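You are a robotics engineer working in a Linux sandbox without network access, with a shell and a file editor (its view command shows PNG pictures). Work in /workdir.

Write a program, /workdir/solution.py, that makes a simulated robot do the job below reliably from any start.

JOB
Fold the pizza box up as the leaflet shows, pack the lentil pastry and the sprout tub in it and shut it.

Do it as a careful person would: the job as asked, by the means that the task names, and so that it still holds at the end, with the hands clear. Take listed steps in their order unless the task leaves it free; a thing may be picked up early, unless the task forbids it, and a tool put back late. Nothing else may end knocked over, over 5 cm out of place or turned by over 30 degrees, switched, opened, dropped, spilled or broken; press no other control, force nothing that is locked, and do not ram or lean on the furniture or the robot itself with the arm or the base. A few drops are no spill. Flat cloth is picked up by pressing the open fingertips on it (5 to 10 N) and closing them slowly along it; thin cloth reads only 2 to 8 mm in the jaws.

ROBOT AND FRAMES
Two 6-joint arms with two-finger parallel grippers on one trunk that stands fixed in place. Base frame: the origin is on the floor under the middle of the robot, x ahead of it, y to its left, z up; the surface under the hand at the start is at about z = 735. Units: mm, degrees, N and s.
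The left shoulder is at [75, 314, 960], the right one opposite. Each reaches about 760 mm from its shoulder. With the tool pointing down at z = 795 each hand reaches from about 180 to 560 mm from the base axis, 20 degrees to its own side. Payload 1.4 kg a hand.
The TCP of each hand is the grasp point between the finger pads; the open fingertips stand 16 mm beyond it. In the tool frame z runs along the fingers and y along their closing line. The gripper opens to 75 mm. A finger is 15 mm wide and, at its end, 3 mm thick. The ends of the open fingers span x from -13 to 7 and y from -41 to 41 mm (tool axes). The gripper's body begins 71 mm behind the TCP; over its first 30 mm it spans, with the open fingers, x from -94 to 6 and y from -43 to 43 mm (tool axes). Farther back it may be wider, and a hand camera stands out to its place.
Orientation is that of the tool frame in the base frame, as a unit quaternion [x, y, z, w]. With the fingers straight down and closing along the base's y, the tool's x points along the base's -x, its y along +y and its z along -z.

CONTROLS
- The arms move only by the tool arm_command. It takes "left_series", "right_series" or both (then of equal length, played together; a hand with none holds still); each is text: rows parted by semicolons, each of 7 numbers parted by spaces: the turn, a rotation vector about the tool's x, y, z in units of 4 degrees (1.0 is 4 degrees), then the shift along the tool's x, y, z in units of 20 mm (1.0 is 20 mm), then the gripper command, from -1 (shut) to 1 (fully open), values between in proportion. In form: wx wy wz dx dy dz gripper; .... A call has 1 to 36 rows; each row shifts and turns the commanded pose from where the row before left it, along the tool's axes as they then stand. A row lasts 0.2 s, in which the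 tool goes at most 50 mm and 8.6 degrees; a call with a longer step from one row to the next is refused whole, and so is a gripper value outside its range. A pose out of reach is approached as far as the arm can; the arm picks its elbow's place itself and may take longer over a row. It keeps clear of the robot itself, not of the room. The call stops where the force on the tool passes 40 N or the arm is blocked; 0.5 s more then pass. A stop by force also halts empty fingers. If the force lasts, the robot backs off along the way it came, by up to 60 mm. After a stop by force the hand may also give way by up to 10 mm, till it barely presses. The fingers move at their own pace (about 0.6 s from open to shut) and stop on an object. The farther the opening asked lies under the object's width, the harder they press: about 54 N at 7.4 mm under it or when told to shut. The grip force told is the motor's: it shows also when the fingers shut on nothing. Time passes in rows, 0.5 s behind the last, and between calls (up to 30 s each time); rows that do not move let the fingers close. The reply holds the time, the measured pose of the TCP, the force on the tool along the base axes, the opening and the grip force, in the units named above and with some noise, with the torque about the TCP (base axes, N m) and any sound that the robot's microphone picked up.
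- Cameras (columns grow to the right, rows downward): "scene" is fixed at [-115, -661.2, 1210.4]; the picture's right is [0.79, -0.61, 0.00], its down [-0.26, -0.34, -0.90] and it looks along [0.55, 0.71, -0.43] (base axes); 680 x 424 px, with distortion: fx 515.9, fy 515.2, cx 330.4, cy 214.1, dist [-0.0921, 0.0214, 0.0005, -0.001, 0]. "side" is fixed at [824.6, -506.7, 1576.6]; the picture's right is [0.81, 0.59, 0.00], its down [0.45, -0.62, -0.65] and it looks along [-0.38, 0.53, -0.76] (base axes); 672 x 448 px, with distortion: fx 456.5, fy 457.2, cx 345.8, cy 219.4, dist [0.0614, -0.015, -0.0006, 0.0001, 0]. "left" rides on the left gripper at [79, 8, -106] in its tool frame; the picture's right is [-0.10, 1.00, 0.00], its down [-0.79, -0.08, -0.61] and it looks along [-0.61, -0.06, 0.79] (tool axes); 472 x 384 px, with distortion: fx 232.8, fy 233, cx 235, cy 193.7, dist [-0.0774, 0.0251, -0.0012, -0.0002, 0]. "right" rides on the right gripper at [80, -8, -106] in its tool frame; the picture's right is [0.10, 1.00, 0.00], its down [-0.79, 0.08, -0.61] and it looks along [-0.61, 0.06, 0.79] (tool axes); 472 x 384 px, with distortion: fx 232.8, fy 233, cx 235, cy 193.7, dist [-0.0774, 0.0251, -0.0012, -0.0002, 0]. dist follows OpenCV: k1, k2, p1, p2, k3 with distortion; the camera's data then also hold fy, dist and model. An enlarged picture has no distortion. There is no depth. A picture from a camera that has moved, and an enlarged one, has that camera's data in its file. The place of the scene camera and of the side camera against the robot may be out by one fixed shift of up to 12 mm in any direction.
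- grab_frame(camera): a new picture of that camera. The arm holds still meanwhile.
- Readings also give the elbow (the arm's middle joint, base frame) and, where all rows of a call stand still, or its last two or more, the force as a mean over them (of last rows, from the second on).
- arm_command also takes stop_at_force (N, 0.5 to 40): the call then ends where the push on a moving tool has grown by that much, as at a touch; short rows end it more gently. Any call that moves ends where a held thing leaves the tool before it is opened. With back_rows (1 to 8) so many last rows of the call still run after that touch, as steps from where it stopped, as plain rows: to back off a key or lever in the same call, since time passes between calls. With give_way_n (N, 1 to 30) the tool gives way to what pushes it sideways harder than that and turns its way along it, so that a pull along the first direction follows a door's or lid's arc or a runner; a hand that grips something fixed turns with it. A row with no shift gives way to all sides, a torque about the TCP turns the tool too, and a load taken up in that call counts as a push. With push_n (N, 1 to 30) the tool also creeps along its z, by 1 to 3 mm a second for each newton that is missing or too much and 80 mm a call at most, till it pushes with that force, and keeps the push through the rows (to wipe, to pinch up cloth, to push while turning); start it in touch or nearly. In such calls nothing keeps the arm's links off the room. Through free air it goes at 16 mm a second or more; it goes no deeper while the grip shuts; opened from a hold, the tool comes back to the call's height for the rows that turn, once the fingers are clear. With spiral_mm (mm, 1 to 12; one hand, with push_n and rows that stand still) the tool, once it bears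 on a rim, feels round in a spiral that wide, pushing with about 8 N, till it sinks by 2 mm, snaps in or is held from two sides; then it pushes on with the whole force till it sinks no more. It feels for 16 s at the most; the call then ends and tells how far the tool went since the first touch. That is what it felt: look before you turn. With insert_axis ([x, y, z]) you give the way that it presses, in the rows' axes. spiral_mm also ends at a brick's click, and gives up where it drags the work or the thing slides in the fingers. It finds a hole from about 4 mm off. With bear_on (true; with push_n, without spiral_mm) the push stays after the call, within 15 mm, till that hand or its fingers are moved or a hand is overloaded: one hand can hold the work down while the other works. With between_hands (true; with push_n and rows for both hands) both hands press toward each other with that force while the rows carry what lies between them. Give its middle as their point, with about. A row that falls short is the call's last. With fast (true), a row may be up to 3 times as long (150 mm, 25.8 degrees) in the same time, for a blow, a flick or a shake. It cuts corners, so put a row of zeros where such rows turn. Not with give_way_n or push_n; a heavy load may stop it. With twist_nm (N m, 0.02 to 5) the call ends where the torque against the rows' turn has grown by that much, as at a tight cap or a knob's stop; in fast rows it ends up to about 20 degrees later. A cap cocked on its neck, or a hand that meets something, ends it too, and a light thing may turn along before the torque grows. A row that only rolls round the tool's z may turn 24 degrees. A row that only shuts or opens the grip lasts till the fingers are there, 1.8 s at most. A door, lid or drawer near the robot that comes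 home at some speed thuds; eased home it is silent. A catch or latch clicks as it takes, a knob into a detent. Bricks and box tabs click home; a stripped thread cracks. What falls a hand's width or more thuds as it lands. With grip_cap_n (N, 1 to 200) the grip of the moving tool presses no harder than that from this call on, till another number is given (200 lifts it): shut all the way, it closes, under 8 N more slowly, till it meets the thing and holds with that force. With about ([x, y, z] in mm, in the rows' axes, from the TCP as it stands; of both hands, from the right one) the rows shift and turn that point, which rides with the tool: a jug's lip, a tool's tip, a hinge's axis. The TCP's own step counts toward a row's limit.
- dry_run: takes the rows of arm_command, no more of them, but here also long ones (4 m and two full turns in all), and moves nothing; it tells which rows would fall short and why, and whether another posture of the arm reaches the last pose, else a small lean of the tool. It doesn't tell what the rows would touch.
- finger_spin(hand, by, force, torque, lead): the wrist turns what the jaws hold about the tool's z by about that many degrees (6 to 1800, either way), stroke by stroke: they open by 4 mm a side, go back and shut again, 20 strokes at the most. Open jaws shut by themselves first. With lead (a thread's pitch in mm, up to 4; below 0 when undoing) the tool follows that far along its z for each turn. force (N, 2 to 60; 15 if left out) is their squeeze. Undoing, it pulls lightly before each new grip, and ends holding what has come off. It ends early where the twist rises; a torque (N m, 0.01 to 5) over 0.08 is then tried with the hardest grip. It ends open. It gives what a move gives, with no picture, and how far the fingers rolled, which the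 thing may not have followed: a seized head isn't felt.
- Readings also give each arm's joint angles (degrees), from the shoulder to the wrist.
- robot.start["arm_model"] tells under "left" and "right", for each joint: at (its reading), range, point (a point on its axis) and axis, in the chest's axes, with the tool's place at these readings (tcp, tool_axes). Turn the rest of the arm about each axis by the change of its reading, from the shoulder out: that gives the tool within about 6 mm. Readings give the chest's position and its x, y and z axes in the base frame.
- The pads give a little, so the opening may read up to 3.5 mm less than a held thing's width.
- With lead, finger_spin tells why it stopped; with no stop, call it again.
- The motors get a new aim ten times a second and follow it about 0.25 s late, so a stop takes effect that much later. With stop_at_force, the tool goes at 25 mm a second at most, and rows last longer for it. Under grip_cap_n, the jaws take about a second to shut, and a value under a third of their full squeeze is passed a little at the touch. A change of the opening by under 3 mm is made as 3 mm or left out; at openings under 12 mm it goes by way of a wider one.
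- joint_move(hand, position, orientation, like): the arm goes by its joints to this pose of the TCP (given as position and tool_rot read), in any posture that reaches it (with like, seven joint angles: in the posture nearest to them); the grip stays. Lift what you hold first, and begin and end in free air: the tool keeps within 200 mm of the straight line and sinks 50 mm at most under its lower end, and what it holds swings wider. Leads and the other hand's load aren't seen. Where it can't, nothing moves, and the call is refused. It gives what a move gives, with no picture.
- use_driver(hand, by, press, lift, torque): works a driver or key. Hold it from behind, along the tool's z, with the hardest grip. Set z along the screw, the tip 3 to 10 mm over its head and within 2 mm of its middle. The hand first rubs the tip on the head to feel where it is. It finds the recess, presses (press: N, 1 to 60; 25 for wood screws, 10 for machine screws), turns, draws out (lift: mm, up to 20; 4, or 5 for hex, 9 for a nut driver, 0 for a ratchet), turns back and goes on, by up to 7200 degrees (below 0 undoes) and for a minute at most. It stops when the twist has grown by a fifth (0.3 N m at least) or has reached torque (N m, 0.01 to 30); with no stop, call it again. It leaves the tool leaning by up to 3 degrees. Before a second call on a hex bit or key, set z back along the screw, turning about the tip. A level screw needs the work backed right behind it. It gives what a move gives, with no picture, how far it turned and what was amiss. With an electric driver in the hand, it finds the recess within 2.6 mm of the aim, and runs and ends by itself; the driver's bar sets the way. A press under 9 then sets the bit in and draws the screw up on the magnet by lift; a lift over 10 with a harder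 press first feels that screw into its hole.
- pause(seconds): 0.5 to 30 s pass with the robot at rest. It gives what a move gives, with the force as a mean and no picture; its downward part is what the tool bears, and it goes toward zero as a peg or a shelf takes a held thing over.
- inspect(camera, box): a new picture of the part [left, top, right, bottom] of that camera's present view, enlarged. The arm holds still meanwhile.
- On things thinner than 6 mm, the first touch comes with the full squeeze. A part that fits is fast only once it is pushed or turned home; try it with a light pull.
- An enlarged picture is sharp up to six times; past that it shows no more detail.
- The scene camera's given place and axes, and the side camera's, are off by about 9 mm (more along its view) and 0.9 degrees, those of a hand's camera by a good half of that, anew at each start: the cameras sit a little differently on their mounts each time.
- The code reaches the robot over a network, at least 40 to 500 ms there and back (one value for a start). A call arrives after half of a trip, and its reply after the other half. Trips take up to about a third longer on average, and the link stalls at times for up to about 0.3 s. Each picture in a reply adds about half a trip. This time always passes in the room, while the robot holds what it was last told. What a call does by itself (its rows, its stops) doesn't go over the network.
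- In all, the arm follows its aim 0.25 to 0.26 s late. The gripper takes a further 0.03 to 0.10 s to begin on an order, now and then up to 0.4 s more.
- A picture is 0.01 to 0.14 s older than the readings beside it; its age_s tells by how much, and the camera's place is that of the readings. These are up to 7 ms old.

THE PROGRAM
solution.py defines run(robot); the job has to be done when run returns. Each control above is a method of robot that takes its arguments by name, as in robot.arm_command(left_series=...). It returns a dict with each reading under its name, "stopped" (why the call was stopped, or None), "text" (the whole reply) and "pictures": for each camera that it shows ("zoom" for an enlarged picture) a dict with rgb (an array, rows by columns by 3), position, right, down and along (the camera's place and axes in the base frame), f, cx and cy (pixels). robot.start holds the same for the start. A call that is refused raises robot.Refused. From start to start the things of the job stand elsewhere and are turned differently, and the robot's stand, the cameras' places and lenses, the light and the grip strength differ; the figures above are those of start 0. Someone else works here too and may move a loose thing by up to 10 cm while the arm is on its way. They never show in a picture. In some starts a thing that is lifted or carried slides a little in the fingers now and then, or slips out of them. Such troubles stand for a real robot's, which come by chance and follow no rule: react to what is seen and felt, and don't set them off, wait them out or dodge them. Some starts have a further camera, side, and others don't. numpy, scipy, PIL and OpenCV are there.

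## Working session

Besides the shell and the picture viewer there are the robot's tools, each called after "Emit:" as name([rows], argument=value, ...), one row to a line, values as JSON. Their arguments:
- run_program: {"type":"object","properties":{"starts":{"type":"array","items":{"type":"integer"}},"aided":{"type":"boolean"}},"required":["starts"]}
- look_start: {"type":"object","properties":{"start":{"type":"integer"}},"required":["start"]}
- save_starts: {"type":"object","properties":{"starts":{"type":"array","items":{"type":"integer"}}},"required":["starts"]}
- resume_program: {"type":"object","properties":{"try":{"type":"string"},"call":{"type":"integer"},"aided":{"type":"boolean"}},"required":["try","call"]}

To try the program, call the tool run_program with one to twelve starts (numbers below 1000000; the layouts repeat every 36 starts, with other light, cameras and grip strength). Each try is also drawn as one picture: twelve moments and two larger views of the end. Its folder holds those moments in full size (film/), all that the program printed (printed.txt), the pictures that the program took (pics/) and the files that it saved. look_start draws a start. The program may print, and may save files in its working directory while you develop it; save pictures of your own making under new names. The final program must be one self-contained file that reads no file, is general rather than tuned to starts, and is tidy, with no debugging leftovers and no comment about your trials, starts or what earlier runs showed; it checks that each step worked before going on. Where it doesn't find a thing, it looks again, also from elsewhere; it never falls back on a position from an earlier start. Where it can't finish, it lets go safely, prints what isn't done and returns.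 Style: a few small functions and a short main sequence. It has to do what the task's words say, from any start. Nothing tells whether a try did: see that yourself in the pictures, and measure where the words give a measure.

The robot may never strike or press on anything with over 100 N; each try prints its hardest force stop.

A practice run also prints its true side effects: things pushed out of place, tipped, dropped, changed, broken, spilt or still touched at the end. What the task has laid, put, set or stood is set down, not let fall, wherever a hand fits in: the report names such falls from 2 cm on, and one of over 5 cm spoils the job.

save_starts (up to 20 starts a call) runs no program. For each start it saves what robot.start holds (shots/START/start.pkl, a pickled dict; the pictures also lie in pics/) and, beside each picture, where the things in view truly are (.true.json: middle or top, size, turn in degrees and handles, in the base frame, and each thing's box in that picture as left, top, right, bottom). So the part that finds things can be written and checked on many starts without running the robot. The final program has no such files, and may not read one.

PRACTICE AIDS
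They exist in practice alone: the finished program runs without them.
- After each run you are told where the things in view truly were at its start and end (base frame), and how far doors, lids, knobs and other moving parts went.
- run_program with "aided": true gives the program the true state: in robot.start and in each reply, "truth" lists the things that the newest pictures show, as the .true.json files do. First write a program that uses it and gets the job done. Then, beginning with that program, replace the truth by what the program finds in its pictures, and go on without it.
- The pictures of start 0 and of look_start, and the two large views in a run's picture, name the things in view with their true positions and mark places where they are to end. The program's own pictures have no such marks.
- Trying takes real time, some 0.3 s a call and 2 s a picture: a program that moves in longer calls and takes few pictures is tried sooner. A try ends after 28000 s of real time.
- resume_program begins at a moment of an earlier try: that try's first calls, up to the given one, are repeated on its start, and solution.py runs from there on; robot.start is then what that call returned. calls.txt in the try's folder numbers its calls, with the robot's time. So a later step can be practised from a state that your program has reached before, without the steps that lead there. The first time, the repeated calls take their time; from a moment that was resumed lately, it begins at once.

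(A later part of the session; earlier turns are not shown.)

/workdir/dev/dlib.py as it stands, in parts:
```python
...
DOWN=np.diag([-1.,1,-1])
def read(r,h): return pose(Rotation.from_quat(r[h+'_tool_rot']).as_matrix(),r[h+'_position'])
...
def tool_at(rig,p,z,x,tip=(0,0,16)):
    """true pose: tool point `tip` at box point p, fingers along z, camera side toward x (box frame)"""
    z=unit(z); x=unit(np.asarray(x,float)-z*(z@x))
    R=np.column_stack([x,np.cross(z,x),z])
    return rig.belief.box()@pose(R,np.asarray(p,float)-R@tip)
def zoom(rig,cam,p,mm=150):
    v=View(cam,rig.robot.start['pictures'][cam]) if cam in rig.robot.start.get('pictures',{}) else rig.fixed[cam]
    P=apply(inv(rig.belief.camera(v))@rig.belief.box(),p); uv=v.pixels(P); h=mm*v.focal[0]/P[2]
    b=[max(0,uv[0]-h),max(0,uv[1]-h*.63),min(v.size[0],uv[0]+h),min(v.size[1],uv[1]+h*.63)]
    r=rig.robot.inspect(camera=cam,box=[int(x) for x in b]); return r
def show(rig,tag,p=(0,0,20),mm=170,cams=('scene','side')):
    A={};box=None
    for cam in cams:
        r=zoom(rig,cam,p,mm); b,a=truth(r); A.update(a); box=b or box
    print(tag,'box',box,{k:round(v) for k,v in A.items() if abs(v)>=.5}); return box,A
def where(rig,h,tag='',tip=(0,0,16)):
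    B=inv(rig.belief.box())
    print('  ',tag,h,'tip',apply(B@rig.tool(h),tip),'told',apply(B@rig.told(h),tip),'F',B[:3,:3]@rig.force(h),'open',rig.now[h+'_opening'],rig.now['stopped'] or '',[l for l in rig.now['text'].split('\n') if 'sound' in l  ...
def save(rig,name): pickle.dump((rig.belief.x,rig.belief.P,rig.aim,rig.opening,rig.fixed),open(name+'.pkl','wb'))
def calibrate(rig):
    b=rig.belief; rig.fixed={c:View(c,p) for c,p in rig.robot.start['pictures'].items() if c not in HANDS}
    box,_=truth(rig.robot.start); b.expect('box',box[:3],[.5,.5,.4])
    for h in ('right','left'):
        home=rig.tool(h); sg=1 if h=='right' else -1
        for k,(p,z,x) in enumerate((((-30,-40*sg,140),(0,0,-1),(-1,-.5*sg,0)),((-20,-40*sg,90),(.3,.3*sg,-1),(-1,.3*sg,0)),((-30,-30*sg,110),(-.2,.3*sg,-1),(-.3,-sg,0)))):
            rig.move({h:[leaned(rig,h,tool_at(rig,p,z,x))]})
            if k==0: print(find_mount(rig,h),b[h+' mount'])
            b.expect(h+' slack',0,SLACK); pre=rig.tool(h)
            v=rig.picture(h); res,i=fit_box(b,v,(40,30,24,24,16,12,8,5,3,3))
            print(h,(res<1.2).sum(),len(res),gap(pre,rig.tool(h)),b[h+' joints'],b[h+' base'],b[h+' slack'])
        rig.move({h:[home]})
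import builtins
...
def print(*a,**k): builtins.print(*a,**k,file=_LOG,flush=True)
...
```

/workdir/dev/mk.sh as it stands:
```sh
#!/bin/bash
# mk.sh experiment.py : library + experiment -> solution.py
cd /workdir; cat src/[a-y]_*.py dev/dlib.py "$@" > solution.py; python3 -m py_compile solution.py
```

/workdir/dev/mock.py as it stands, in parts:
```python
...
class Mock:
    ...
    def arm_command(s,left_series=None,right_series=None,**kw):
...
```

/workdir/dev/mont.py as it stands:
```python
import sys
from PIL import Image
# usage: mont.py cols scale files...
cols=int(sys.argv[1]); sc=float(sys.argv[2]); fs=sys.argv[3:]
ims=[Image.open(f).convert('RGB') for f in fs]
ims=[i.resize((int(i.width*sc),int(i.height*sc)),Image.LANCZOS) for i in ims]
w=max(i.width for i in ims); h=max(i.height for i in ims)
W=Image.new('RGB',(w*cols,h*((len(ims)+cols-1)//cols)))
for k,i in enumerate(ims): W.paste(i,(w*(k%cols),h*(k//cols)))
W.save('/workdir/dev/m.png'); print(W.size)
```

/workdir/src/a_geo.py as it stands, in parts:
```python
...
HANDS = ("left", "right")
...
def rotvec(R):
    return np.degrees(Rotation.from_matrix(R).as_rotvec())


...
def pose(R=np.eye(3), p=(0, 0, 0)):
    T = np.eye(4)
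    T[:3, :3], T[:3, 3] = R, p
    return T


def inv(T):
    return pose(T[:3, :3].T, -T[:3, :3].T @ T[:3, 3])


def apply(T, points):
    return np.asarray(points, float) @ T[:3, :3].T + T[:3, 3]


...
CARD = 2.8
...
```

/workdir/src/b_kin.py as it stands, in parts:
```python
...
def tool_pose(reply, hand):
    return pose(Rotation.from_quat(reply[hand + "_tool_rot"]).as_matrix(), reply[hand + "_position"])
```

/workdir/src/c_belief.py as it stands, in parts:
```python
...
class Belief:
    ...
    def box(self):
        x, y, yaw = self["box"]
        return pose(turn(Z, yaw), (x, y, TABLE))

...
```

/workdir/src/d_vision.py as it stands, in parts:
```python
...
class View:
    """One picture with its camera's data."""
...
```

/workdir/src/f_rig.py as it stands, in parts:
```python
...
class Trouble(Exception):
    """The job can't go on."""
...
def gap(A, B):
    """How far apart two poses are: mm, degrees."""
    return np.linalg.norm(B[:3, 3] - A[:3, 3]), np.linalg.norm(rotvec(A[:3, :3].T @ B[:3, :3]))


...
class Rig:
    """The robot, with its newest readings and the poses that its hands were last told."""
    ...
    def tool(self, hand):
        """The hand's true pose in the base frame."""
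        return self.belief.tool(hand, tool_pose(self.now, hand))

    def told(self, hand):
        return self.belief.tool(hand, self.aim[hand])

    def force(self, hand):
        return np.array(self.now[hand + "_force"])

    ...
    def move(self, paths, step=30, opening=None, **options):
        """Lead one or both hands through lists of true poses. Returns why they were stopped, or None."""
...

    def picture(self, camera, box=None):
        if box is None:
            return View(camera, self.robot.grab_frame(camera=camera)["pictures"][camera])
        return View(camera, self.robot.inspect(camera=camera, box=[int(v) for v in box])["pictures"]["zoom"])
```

```bash
cd /workdir; python3 - <<'E'
s=open('src/f_rig.py').read()
s=s.replace('''    def picture(self, camera''','''    def go(self, paths, step=30, opening=None):
        """Move through free air and make sure that the hands arrive."""
        for _ in range(4):
            stopped = self.move(paths, step, opening)
            off = {hand: gap(self.tool(hand), path[-1]) for hand, path in paths.items()}
            paths = {hand: paths[hand][-1:] for hand, (mm, degrees) in off.items() if mm > 2.2 or degrees > 1.2}
            if not paths:
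                return
            self.aim.update({hand: tool_pose(self.now, hand) for hand in paths})
        if stopped or max(mm for mm, _ in off.values()) > 5:
            raise Trouble("a hand did not get where it has to go")

    def picture(self, camera''')
open('src/f_rig.py','w').write(s)
s=open('dev/dlib.py').read()
s=s.replace('rig.move({h:[leaned','rig.go({h:[leaned').replace('rig.move({h:[home]})','rig.go({h:[park(rig,h)]})')
s+='''
def park(rig,h):
    sg=1 if h=='right' else -1
    return pose(DOWN,(330,-sg*330,930))
class Spy:
    def __init__(s,robot): s.r=robot; s.start=robot.start; s.Refused=robot.Refused; s.n=0; s.f=open('spy.txt','w')
    def __getattr__(s,name):
        def f(**kw):
            s.n+=1; r=getattr(s.r,name)(**kw)
            keep=[l for l in r['text'].split('\\n') if not l.startswith(('chest','left_','right_','t:','left joints','right joints'))]
            builtins.print(s.n,name,{k:(v.count(';')+1 if k.endswith('series') else v) for k,v in kw.items()},r.get('t'),[(h[0],r[h+'_position'],r[h+'_force'],r[h+'_opening']) for h in HANDS if h+'_series' in kw],keep if name not in ('grab_frame','inspect') else '',file=s.f,flush=True)
            if name=='arm_command' and keep and keep!=['']: print('   #',s.n,' | '.join(keep)[:230])
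            return r
        return f
def resume(robot,path):
    rig=Rig(Spy(robot)); rig.belief.x,rig.belief.P,rig.aim,rig.opening,rig.fixed=STATE
    return rig
'''
s=s.replace("def save(rig,name): pickle.dump((rig.belief.x,rig.belief.P,rig.aim,rig.opening,rig.fixed),open(name+'.pkl','wb'))",
'''def save(rig,name):
    fx={c:dict(position=v.pose[:3,3],right=v.pose[:3,0],down=v.pose[:3,1],along=v.pose[:3,2],f=v.focal[0],fy=v.focal[1],cx=v.centre[0],cy=v.centre[1],dist=v.dist,size=v.size) for c,v in rig.fixed.items()}
    extra={k:v for k,v in rig.__dict__.items() if k not in ('robot','now','belief','fixed')}
    pickle.dump((rig.belief.x,rig.belief.P,extra,fx),open(name+'.pkl','wb')); print('SAVED',name,'call',rig.robot.n+CALL0)
CALL0=0''')
s=s.replace('''def resume(robot,path):
    rig=Rig(Spy(robot)); rig.belief.x,rig.belief.P,rig.aim,rig.opening,rig.fixed=STATE
''','''def resume(robot):
    import base64,zlib
    robot.start={**START0,**robot.start}
    rig=Rig(Spy(robot)); rig.belief.x,rig.belief.P,extra,fx=pickle.loads(zlib.decompress(base64.b64decode(STATE))); rig.__dict__.update(extra)
    rig.fixed={c:View(c,{**d,'rgb':np.zeros((d['size'][1],d['size'][0],3),np.uint8)}) for c,d in fx.items()}
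''').replace("    robot.start={**START0,**robot.start}\n","")
s=s.replace("v=View(cam,rig.robot.start['pictures'][cam]) if cam in rig.robot.start.get('pictures',{}) else rig.fixed[cam]","v=rig.fixed[cam]")
open('dev/dlib.py','w').write(s)
E
cat > dev/st.py <<'E'
"""st.py RUN NAME : write dev/state.py holding the saved belief, print the call number"""
import sys,re,base64,zlib,glob
run=glob.glob(f'/workdir/runs/{sys.argv[1]}*')[0]
n=re.findall(rf'SAVED {sys.argv[2]} call (\d+)',open(run+'/log.txt').read())[-1]
open('/workdir/dev/state.py','w').write(f"STATE={base64.b64encode(zlib.compress(open(f'{run}/{sys.argv[2]}.pkl','rb').read()))!r}\nCALL0={n}\n"); print(run,'call',n)
E
cat > dev/e4.py <<'E'
def hold(rig,h,p,z,x,force=12,opening=75):
    T=lambda dz: tool_at(rig,np.add(p,(0,0,dz)),z,x)
    rig.go({h:[T(90),T(12)]},opening={h:opening})
    rig.move({h:[T(CARD-force/2.4)]},step=5); where(rig,h,'hold')
def run(robot):
    rig=Rig(Spy(robot)); b=rig.belief
    rig.go({h:[park(rig,h)] for h in HANDS}); calibrate(rig)
    hold(rig,'left',(20,40,0),(.15,-.15,-1),(-.7,.7,0))
    rig.go({'right':[tool_at(rig,(-150,-30,60),(0,0,-1),(-1,-.5,0))]},opening={'right':0})
    save(rig,'held')
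    # right: fingers lean toward the box, thin side leading; camera toward -y
    def T(x,z,lean): return tool_at(rig,(x,-30,z),(np.sin(np.radians(lean)),0,-np.cos(np.radians(lean))),(0,-1,0))
    rig.go({'right':[T(-143,60,25),T(-143,8,25)]}); where(rig,'right')
    rig.move({'right':[T(-143,-1,25)]},step=4); where(rig,'right')
    rig.move({'right':[T(-133,-1,25)]},step=3); where(rig,'right'); show(rig,'pushed',(-120,-30,10),70)
    for a in (5,10,20,35):
        rig.move({'right':[T(-86.5-44*np.cos(np.radians(a)),44*np.sin(np.radians(a)),25)]},step=3); where(rig,'right',a); show(rig,a,(-120,-30,10),70)
E
dev/mk.sh dev/e4.py; python3 dev/mock.py 32
```

```text
mock ok 37 calls 44 s
```

Emit:
run_program(starts=[32], aided=true)

```text
start 32: the program crashed; ended at 37 s after 25 calls; force stops 0; side effects: pie box is still touched; picture: runs/011_start32/film.png
truly, at the start (base frame, mm): pizza box middle [417.0, -25.0, 736.0], turned 175.0 degrees; lentil pastry middle [325.0, 228.0, 749.0], turned -87.0 degrees; pizza box inside top [417.0, -26.0, 738.0], turned 175.0 degrees; sprout tub middle [452.0, 219.0, 752.0], turned -93.0 degrees; pizza box right back ear middle [297.0, -129.0, 736.0], turned to 0.0 degrees (shut 90.0, open 0.0); pizza box right side middle [307.0, -14.0, 736.0], turned to 0.0 degrees (shut 90.0, open 0.0); pizza box back wall middle [407.0, -140.0, 736.0], turned to -0.0 degrees (shut 90.0, open 0.0); pizza box right lid wing middle [296.0, -244.0, 736.0], turned to 0.0 degrees (shut 90.0, open 0.0); pizza box right front ear middle [318.0, 102.0, 736.0], turned to -0.0 degrees (shut 90.0, open 0.0); pizza box inner wall middle [433.0, 145.0, 736.0], turned to 0.0 degrees (shut 90.0, open 0.0); pizza box lid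 middle [396.0, -250.0, 736.0], turned to 0.0 degrees (shut 90.0, open 0.0); pizza box front wall middle [428.0, 91.0, 736.0], turned to -0.0 degrees (shut 90.0, open 0.0); pizza box wall top middle [431.0, 118.0, 736.0], turned to -0.0 degrees (shut 90.0, open 0.0); pizza box left back ear middle [517.0, -150.0, 736.0], turned to 0.0 degrees (shut 90.0, open 0.0); pizza box left side middle [528.0, -35.0, 736.0], turned to 0.0 degrees (shut 90.0, open 0.0); pizza box left lid wing middle [496.0, -263.0, 736.0], turned to 0.0 degrees (shut 90.0, open 0.0)
truly, at the end (base frame, mm): pizza box middle [417.0, -25.0, 736.0], turned 175.0 degrees; lentil pastry middle [325.0, 228.0, 749.0], turned -87.0 degrees; pizza box inside top [417.0, -26.0, 738.0], turned 175.0 degrees; sprout tub middle [452.0, 219.0, 752.0], turned -93.0 degrees; pizza box front wall middle [428.0, 91.0, 736.0], turned to 0.0 degrees (shut 90.0, open 0.0); pizza box wall top middle [431.0, 118.0, 737.0], turned to -0.0 degrees (shut 90.0, open 0.0); pizza box left side middle [528.0, -35.0, 736.0], turned to 0.0 degrees (shut 90.0, open 0.0); pizza box right back ear middle [297.0, -129.0, 737.0], turned to -0.0 degrees (shut 90.0, open 0.0); pizza box left front ear middle [538.0, 82.0, 736.0], turned to 0.0 degrees (shut 90.0, open 0.0); pizza box inner wall middle [433.0, 145.0, 737.0], turned to -0.0 degrees (shut 90.0, open 0.0); pizza box right side middle [307.0, -14.0, 736.0], turned to 0.0 degrees (shut 90.0, open 0.0); pizza box right front ear middle [318.0, 102.0, 736.0], turned to 0.0 degrees (shut 90.0, open 0.0); pizza box back wall middle [407.0, -140.0, 736.0], turned to 0.0 degrees (shut 90.0, open 0.0); pizza box right lid wing middle [296.0, -244.0, 737.0], turned to -0.0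 degrees (shut 90.0, open 0.0); pizza box left back ear middle [517.0, -150.0, 736.0], turned to 0.0 degrees (shut 90.0, open 0.0); pizza box lid middle [396.0, -250.0, 737.0], turned to -0.0 degrees (shut 90.0, open 0.0)
truly, parts that move: pizza box right back ear turns from 90 (shut) to 0 (open) degrees: 0 at the start, 0 to 0 on the way, -0 at the end; pizza box right side turns from 90 (shut) to 0 (open) degrees: 0 at the start, 0 to 0 on the way, 0 at the end; pizza box back wall turns from 90 (shut) to 0 (open) degrees: -0 at the start, -0 to -0 on the way, 0 at the end; pizza box right lid wing turns from 90 (shut) to 0 (open) degrees: 0 at the start, 0 to 0 on the way, -0 at the end; pizza box right front ear turns from 90 (shut) to 0 (open) degrees: -0 at the start, -0 to -0 on the way, 0 at the end; pizza box inner wall turns from 90 (shut) to 0 (open) degrees: 0 at the start, 0 to 0 on the way, -0 at the end; pizza box lid turns from 90 (shut) to 0 (open) degrees: 0 at the start, 0 to 0 on the way, -0 at the end; pizza box front wall turns from 90 (shut) to 0 (open) degrees: -0 at the start, -0 to -0 on the way, 0 at the end
Traceback (most recent call last):
  File "solution.py", line 596, in run
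    rig.go({'right':[tool_at(rig,(-150,-30,60),(0,0,-1),(-1,-.5,0))]},opening={'right':0})
    ~~~~~~^^^^^^^^^^^^^^^^^^^^^^^^^^^^^^^^^^^^^^^^^^^^^^^^^^^^^^^^^^^^^^^^^^^^^^^^^^^^^^^^
  File "solution.py", line 494, in go
    raise Trouble("a hand did not get where it has to go")
<run_path>.Trouble: a hand did not get where it has to go
```

```bash
cd /workdir; R=$(ls -d runs/* | tail -1); tail -n +9 $R/log.txt | cut -c1-260; python3 dev/mont.py 4 0.7 $(ls $R/pics/*zoom.png | tail -n 10)
```

```text
   hold left tip [21.4 40.5  4. ] told [20.  40.  -2.2] F [-2.8  1.   9.5] open 74.9  
   # 22 right hand out of reach, approached as far as the arm can: row 10 (row 10: the arm would meet the other arm; short by 22.0 mm and 1.0 degrees)
   # 23 right hand out of reach, approached as far as the arm can: row 1 (row 1: the arm would meet the other arm; short by 24.0 mm and 2.0 degrees)
   # 24 right hand out of reach, approached as far as the arm can: row 1 (row 1: the arm would meet the other arm; short by 24.0 mm and 2.0 degrees)
   # 25 right hand out of reach, approached as far as the arm can: row 1 (row 1: the arm would meet the other arm; short by 24.0 mm and 2.0 degrees)
(1320, 268)
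```

View /workdir/dev/m.png

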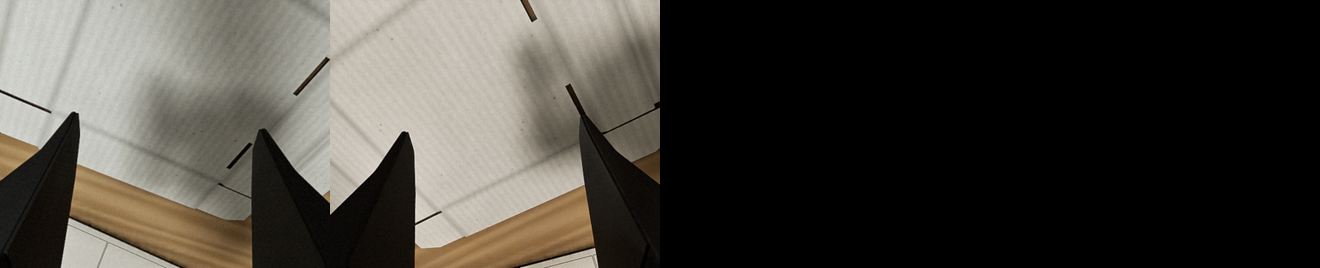

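```bash
cd /workdir; sed -i "s/hold(rig,'left',(20,40,0),(.15,-.15,-1),(-.7,.7,0))/hold(rig,'left',(30,55,0),(0,-.4,-1),(0,1,0))/; s/rig.go({'right':\[tool_at(rig,(-150,-30,60),(0,0,-1),(-1,-.5,0))\]},opening={'right':0})/rig.go({'right':[tool_at(rig,(-150,-40,60),(.46,.2,-1),(0,-1,0))]},opening={'right':0})/; s/(np.sin(np.radians(lean)),0,-np.cos/(np.sin(np.radians(lean)),0.1,-np.cos/; s/(x,-30,z)/(x,-40,z)/" dev/e4.py; dev/mk.sh dev/e4.py; python3 dev/mock.py 32
```

```text
mock ok 37 calls 43 s
```

Emit:
run_program(starts=[32], aided=true)

```text
start 32: the program ran to its end; ended at 47 s after 41 calls; force stops 0; side effects: pie box is still touched; picture: runs/012_start32/film.png
truly, at the start (base frame, mm): pizza box middle [417.0, -25.0, 736.0], turned 175.0 degrees; lentil pastry middle [325.0, 228.0, 749.0], turned -87.0 degrees; pizza box inside top [417.0, -26.0, 738.0], turned 175.0 degrees; sprout tub middle [452.0, 219.0, 752.0], turned -93.0 degrees; pizza box right back ear middle [297.0, -129.0, 736.0], turned to 0.0 degrees (shut 90.0, open 0.0); pizza box right side middle [307.0, -14.0, 736.0], turned to 0.0 degrees (shut 90.0, open 0.0); pizza box back wall middle [407.0, -140.0, 736.0], turned to -0.0 degrees (shut 90.0, open 0.0); pizza box right lid wing middle [296.0, -244.0, 736.0], turned to 0.0 degrees (shut 90.0, open 0.0); pizza box right front ear middle [318.0, 102.0, 736.0], turned to -0.0 degrees (shut 90.0, open 0.0); pizza box inner wall middle [433.0, 145.0, 736.0], turned to 0.0 degrees (shut 90.0, open 0.0); pizza box lid middle [396.0, -250.0, 736.0], turned to 0.0 degrees (shut 90.0, open 0.0); pizza box front wall middle [428.0, 91.0, 736.0], turned to -0.0 degrees (shut 90.0, open 0.0); pizza box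 wall top middle [431.0, 118.0, 736.0], turned to -0.0 degrees (shut 90.0, open 0.0); pizza box left back ear middle [517.0, -150.0, 736.0], turned to 0.0 degrees (shut 90.0, open 0.0); pizza box left side middle [528.0, -35.0, 736.0], turned to 0.0 degrees (shut 90.0, open 0.0); pizza box left lid wing middle [496.0, -263.0, 736.0], turned to 0.0 degrees (shut 90.0, open 0.0)
truly, at the end (base frame, mm): pizza box middle [418.0, -25.0, 736.0], turned 175.0 degrees; lentil pastry middle [325.0, 228.0, 749.0], turned -87.0 degrees; pizza box inside top [418.0, -27.0, 738.0], turned 175.0 degrees; sprout tub middle [452.0, 219.0, 752.0], turned -93.0 degrees; pizza box front wall middle [429.0, 90.0, 737.0], turned to 0.0 degrees (shut 90.0, open 0.0); pizza box right side middle [308.0, -14.0, 737.0], turned to -0.0 degrees (shut 90.0, open 0.0); pizza box right back ear middle [297.0, -129.0, 737.0], turned to -0.0 degrees (shut 90.0, open 0.0); pizza box wall top middle [431.0, 118.0, 737.0], turned to -0.0 degrees (shut 90.0, open 0.0); pizza box left front ear middle [539.0, 82.0, 736.0], turned to 0.0 degrees (shut 90.0, open 0.0); pizza box left side middle [528.0, -35.0, 736.0], turned to 0.0 degrees (shut 90.0, open 0.0); pizza box inner wall middle [434.0, 145.0, 737.0], turned to -0.0 degrees (shut 90.0, open 0.0); pizza box back wall middle [407.0, -140.0, 737.0], turned to 0.0 degrees (shut 90.0, open 0.0); pizza box right front ear middle [319.0, 102.0, 737.0], turned to 0.0 degrees (shut 90.0, open 0.0); pizza box right lid wing middle [296.0, -244.0, 737.0], turned to -0.0 degrees (shut 90.0, open 0.0); pizza box left back ear middle [517.0, -150.0, 737.0], turned to 0.0 degrees (shut 90.0, open 0.0); pizza box lid middle [396.0, -250.0, 737.0], turned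 to -0.0 degrees (shut 90.0, open 0.0)
truly, parts that move: pizza box right back ear turns from 90 (shut) to 0 (open) degrees: 0 at the start, 0 to 0 on the way, -0 at the end; pizza box right side turns from 90 (shut) to 0 (open) degrees: 0 at the start, 0 to 0 on the way, -0 at the end; pizza box back wall turns from 90 (shut) to 0 (open) degrees: -0 at the start, -0 to -0 on the way, 0 at the end; pizza box right lid wing turns from 90 (shut) to 0 (open) degrees: 0 at the start, 0 to 0 on the way, -0 at the end; pizza box right front ear turns from 90 (shut) to 0 (open) degrees: -0 at the start, -0 to -0 on the way, 0 at the end; pizza box inner wall turns from 90 (shut) to 0 (open) degrees: 0 at the start, 0 to 0 on the way, -0 at the end; pizza box lid turns from 90 (shut) to 0 (open) degrees: 0 at the start, 0 to 0 on the way, -0 at the end; pizza box front wall turns from 90 (shut) to 0 (open) degrees: -0 at the start, -0 to -0 on the way, 0 at the end
```

```bash
cd /workdir; R=$(ls -d runs/* | tail -1); tail -n +9 $R/log.txt | cut -c1-260; python3 dev/mont.py 4 0.7 $(ls $R/pics/*zoom.png | tail -n 10)
```

```text
   hold left tip [30.8 55.8  3.5] told [30.  55.  -2.2] F [-5.1  2.2 11.6] open 74.9  
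SAVED held call 23
    right tip [-142.8  -40.5    8. ] told [-143.  -40.    8.] F [ 0.2 -1.4 -0.5] open 0.0  
    right tip [-141.9  -41.1    1. ] told [-143.  -40.   -1.] F [-1.5 -0.5  5.8] open 0.0  
    right tip [-140.1  -42.3   -0. ] told [-133.  -40.   -1.] F [-15.9   1.5  23.6] open 0.0  
pushed box [418.0, -25.0, -5.0, 736.0, 0] {}
   5 right tip [-140.1  -42.     0.9] told [-130.3  -40.     3.8] F [-9.6  1.8  8.1] open 0.0  
5 box [418.0, -25.0, -5.0, 736.0, 0] {}
   10 right tip [-132.9  -41.1    4.4] told [-129.8  -40.     7.6] F [-0.3  0.8 -0.6] open 0.0  
10 box [418.0, -25.0, -5.0, 736.0, 0] {}
   20 right tip [-129.7  -40.1   12.1] told [-127.8  -40.    15. ] F [ 0.8 -0.1 -1.1] open 0.0  
20 box [418.0, -25.0, -5.0, 736.0, 0] {}
   35 right tip [-124.1  -41.2   23.3] told [-122.5  -40.    25.2] F [-0.1 -0.2 -3.7] open 0.0  
35 box [418.0, -25.0, -5.0, 736.0, 0] {}
(1900, 939)
```

View /workdir/dev/m.png

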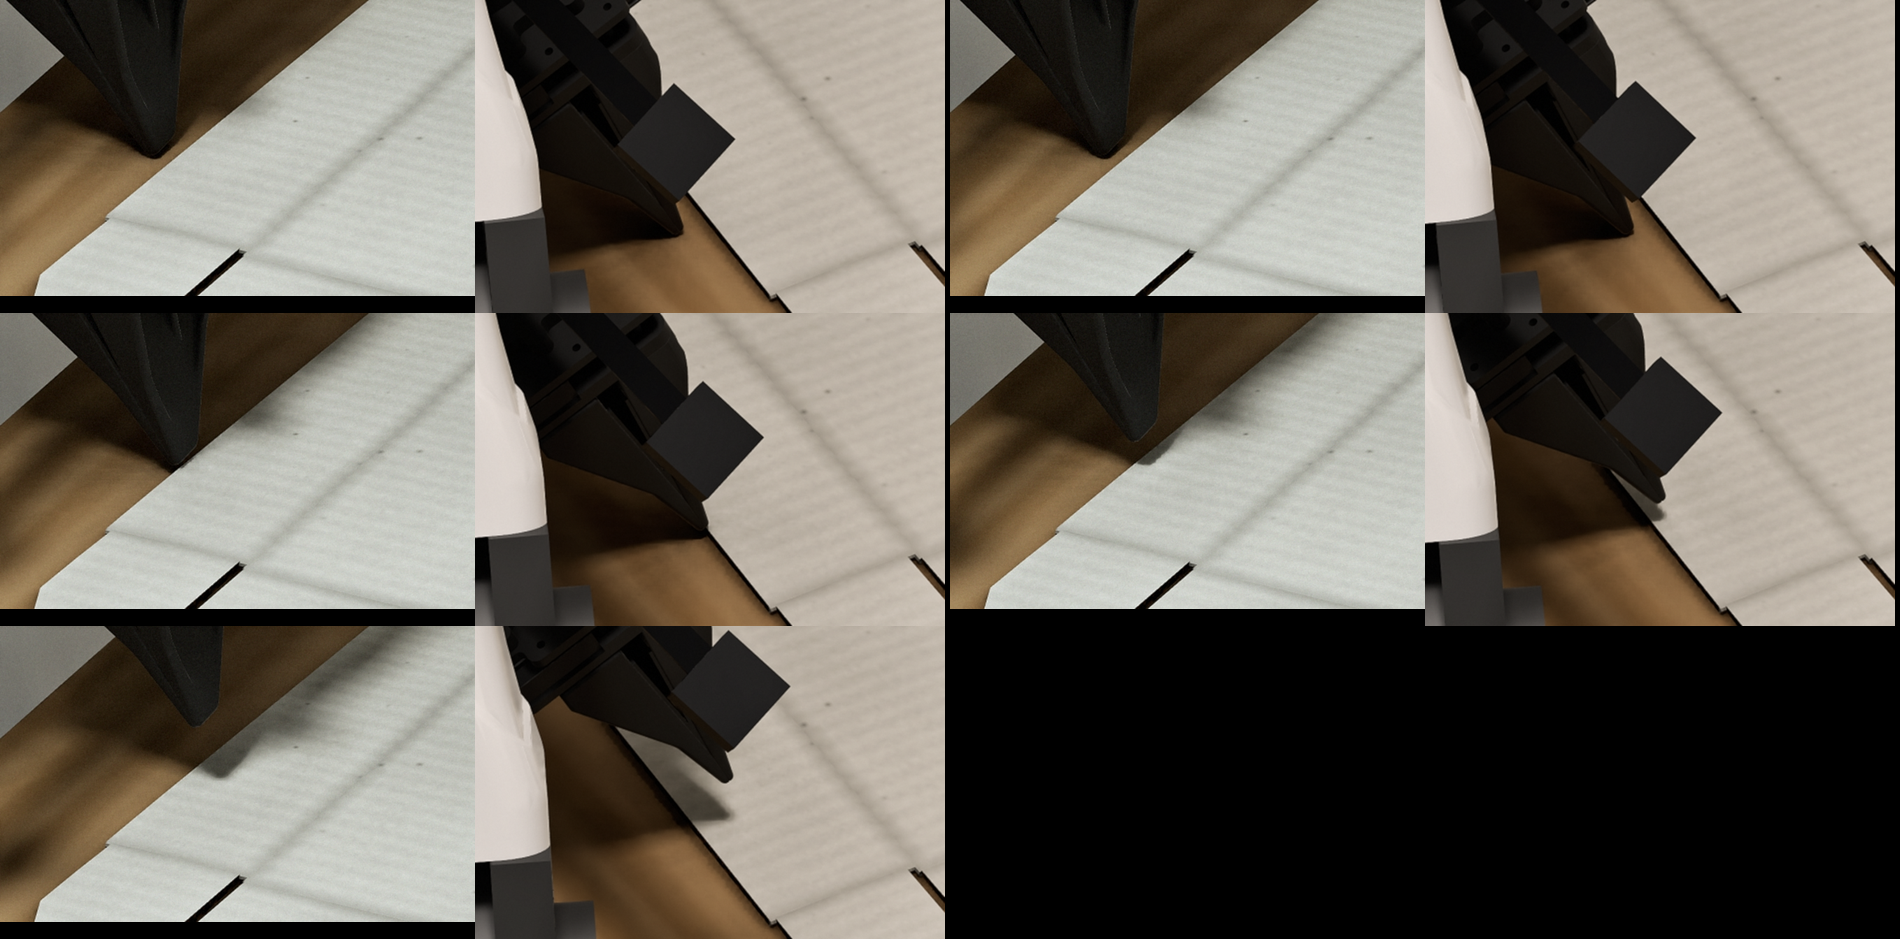

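```bash
cd /workdir; python3 dev/st.py 012 held; cat >> dev/dlib.py <<'E'
def play(rig,h,seq,**kw):
    """seq of (pose, opening): one row each"""
    for first in range(0,len(seq),36):
        rows=';'.join(rig.rows(h,[T],o) for T,o in seq[first:first+36])
        rig.now=rig.robot.arm_command(**{h+'_series':rows},**kw); rig.opening[h]=seq[-1][1]
        if rig.now['stopped']:
            rig.aim[h]=tool_pose(rig.now,h); return rig.now['stopped']
def tips(rig,h,tag=''):
    B=inv(rig.belief.box()); o=rig.now[h+'_opening']; T=B@rig.tool(h)
    print('  ',tag,h,apply(T,(0,-o/2,16)),apply(T,(0,o/2,16)),'o',o,'grip',rig.now[h+'_grasp_force'],'F',B[:3,:3]@rig.force(h),'M',rig.now[h+'_moment'],'lag',apply(B@rig.told(h),(0,0,16))-apply(T,(0,0,16)),rotvec(B[:3,:3]@rig.told(h)[:3,:3]@T[:3,:3].T))
E
cat > dev/e5.py <<'E'
def run(robot):
    rig=resume(robot); b=rig.belief
    rig.move({'left':[pose(p=(0,0,80))@rig.told('left'),park(rig,'left')]})
    h='right'
    def T(ax,az,tilt,o):
        t=np.radians(tilt)
        return tool_at(rig,(ax,-10,az),(-np.sin(t),0,-np.cos(t)),(0,-1,0),tip=(0,-o/2,16))
    rig.go({h:[T(-64,60,-2,75),T(-64,10,-2,75)]},opening={h:75}); tips(rig,h)
    save(rig,'over')
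    rig.move({h:[T(-64,-3,-2,75)]},step=4); tips(rig,h,'press'); show(rig,'press',(-110,-10,10),80)
    play(rig,h,[(T(-64,-3,-2,75),o) for o in (72,69,66,66)]); tips(rig,h,'closed'); show(rig,'closed',(-110,-10,10),80)
    play(rig,h,[(T(-68,-2,t,66),66) for t in (0,2,4,6,8)]); tips(rig,h,'tilt'); show(rig,'tilt',(-110,-10,10),80)
    play(rig,h,[(T(-68,-2,t,o),o) for t,o in ((11,66),(14,63),(17,63),(20,60))]); tips(rig,h,'tilt'); show(rig,'tilt',(-110,-10,10),80)
    play(rig,h,[(T(-70,-2,t,o),o) for t,o in ((22,57),(24,54),(26,51),(26,48))]); tips(rig,h,'tilt'); show(rig,'tilt',(-110,-10,10),80)
    play(rig,h,[(T(-72,-2,t,o),o) for t,o in ((22,44),(18,40),(14,36),(10,32),(6,28),(2,24))]); tips(rig,h,'tilt'); show(rig,'tilt',(-110,-10,10),80)
E
dev/mk.sh dev/state.py dev/e5.py; python3 dev/mock.py 32
```

```text
/workdir/runs/012_start32 call 23
mock ok 21 calls 19 s
```

Emit:
resume_program(try="012_start32", call=23, aided=true)

```text
start 32: the program ran to its end; ended at 54 s after 21 calls; force stops 0; side effects: pie box is still touched; picture: runs/013_start32/film.png
truly, at the start (base frame, mm): pizza box middle [417.0, -25.0, 736.0], turned 175.0 degrees; lentil pastry middle [325.0, 228.0, 749.0], turned -87.0 degrees; pizza box inside top [417.0, -26.0, 738.0], turned 175.0 degrees; sprout tub middle [452.0, 219.0, 752.0], turned -93.0 degrees; pizza box right back ear middle [297.0, -129.0, 736.0], turned to 0.0 degrees (shut 90.0, open 0.0); pizza box right side middle [307.0, -14.0, 736.0], turned to 0.0 degrees (shut 90.0, open 0.0); pizza box back wall middle [407.0, -140.0, 736.0], turned to -0.0 degrees (shut 90.0, open 0.0); pizza box right lid wing middle [296.0, -244.0, 736.0], turned to 0.0 degrees (shut 90.0, open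 0.0); pizza box right front ear middle [318.0, 102.0, 736.0], turned to -0.0 degrees (shut 90.0, open 0.0); pizza box inner wall middle [433.0, 145.0, 736.0], turned to 0.0 degrees (shut 90.0, open 0.0); pizza box lid middle [396.0, -250.0, 736.0], turned to 0.0 degrees (shut 90.0, open 0.0); pizza box front wall middle [428.0, 91.0, 736.0], turned to -0.0 degrees (shut 90.0, open 0.0); pizza box wall top middle [431.0, 118.0, 736.0], turned to -0.0 degrees (shut 90.0, open 0.0); pizza box left back ear middle [517.0, -150.0, 736.0], turned to 0.0 degrees (shut 90.0, open 0.0); pizza box left side middle [528.0, -35.0, 736.0], turned to 0.0 degrees (shut 90.0, open 0.0); pizza box left lid wing middle [496.0, -263.0, 736.0], turned to 0.0 degrees (shut 90.0, open 0.0)
truly, at the end (base frame, mm): pizza box middle [408.0, -24.0, 736.0], turned 176.0 degrees; lentil pastry middle [325.0, 228.0, 749.0], turned -87.0 degrees; pizza box inside top [408.0, -25.0, 738.0], turned 176.0 degrees; sprout tub middle [452.0, 219.0, 752.0], turned -93.0 degrees; pizza box right side middle [297.0, -15.0, 737.0], turned to 0.1 degrees (shut 90.0, open 0.0); pizza box right back ear middle [289.0, -130.0, 737.0], turned to 0.0 degrees (shut 90.0, open 0.0); pizza box right front ear middle [306.0, 102.0, 737.0], turned to 0.0 degrees (shut 90.0, open 0.0); pizza box back wall middle [399.0, -139.0, 736.0], turned to 0.1 degrees (shut 90.0, open 0.0); pizza box front wall middle [417.0, 92.0, 737.0], turned to 0.0 degrees (shut 90.0, open 0.0); pizza box wall top middle [419.0, 119.0, 737.0], turned to -0.0 degrees (shut 90.0, open 0.0); pizza box left side middle [518.0, -32.0, 737.0], turned to 0.0 degrees (shut 90.0, open 0.0); pizza box inner wall middle [421.0, 146.0, 737.0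], turned to -0.0 degrees (shut 90.0, open 0.0); pizza box left back ear middle [509.0, -147.0, 737.0], turned to 0.1 degrees (shut 90.0, open 0.0); pizza box right lid wing middle [290.0, -245.0, 736.0], turned to 0.0 degrees (shut 90.0, open 0.0); pizza box lid middle [391.0, -249.0, 737.0], turned to -0.0 degrees (shut 90.0, open 0.0); pizza box left front ear middle [527.0, 85.0, 737.0], turned to 0.0 degrees (shut 90.0, open 0.0)
truly, parts that move: pizza box right back ear turns from 90 (shut) to 0 (open) degrees: 0 at the start, 0 to 0 on the way, 0 at the end; pizza box right side turns from 90 (shut) to 0 (open) degrees: 0 at the start, 0 to 0.1 on the way, 0.1 at the end; pizza box back wall turns from 90 (shut) to 0 (open) degrees: -0 at the start, -0 to 0.1 on the way, 0.1 at the end; pizza box right lid wing turns from 90 (shut) to 0 (open) degrees: 0 at the start, 0 to 0 on the way, 0 at the end; pizza box right front ear turns from 90 (shut) to 0 (open) degrees: -0 at the start, -0 to -0 on the way, 0 at the end; pizza box inner wall turns from 90 (shut) to 0 (open) degrees: 0 at the start, 0 to 0 on the way, -0 at the end; pizza box lid turns from 90 (shut) to 0 (open) degrees: 0 at the start, 0 to 0 on the way, -0 at the end; pizza box front wall turns from 90 (shut) to 0 (open) degrees: -0 at the start, -0 to -0 on the way, 0 at the end
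```

```bash
cd /workdir; R=$(ls -d runs/* | tail -1); cat $R/log.txt | cut -c1-260; python3 dev/mont.py 4 0.6 $(ls $R/pics/*zoom.png | tail -n 10)
```

```text
    right [-63.2  -9.1   9.5] [-138.1   -9.6    7.1] o 74.9 grip 0.0 F [0.  0.8 0.4] M [0.02, 0.0, 0.0] lag [-0.8 -0.7  0.4] [-0.2 -0.2 -0.4]
SAVED over call 26
   press right [-63.6  -9.5   2. ] [-138.5  -10.    -0.2] o 74.9 grip 0.0 F [-0.3 -0.6 15.5] M [0.1, 0.46, -0.02] lag [-0.4 -0.3 -5.2] [-0.1 -0.2 -0.4]
press box [418.0, -25.0, -5.0, 736.0, 0] {}
   closed right [-68.   -9.8   1.9] [-134.5  -10.1   -0.2] o 66.6 grip 4.5 F [-0.7  1.2 14.3] M [0.13, 0.0, -0.03] lag [-0.2 -0.1 -5.2] [ 0.2 -0.2 -0.2]
closed box [415.0, -25.0, -5.0, 736.0, 0] {}
   tilt right [-67.9 -10.2   2.4] [-133.2  -10.3   11.7] o 65.9 grip 0.0 F [-2.6  0.5  9.9] M [0.02, -0.34, 0.04] lag [-0.1  0.3 -4.5] [ 0.1 -0.1 -0.2]
tilt box [415.0, -25.0, -5.0, 736.0, 0] {}
   tilt right [-70.5 -10.5   3.4] [-125.9  -10.6   23.9] o 59.0 grip 0.0 F [-2.  -2.7  9.5] M [0.05, -0.3, 0.01] lag [ 2.   0.5 -5.4] [ 0.  -0.3 -0.1]
tilt box [414.0, -24.0, -5.0, 736.0, 0] {}
   tilt right [-73.2 -11.    4.1] [-115.6  -10.9   25.6] o 47.5 grip 0.2 F [-2.9 -1.1 10.6] M [0.08, -0.27, 0.09] lag [ 2.8  0.9 -6.3] [ 0.3 -0.9  0.1]
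tilt box [412.0, -24.0, -5.0, 736.0, 0] {}
   tilt right [-76.6 -10.8   2.3] [-100.4  -10.8    3.8] o 23.8 grip 0.0 F [-0.5  4.4 11.5] M [0.07, -0.2, 0.0] lag [ 4.5  0.8 -4.6] [ 0.1 -1.5  0. ]
tilt box [408.0, -24.0, -4.0, 736.0, 0] {}
(1632, 804)
```

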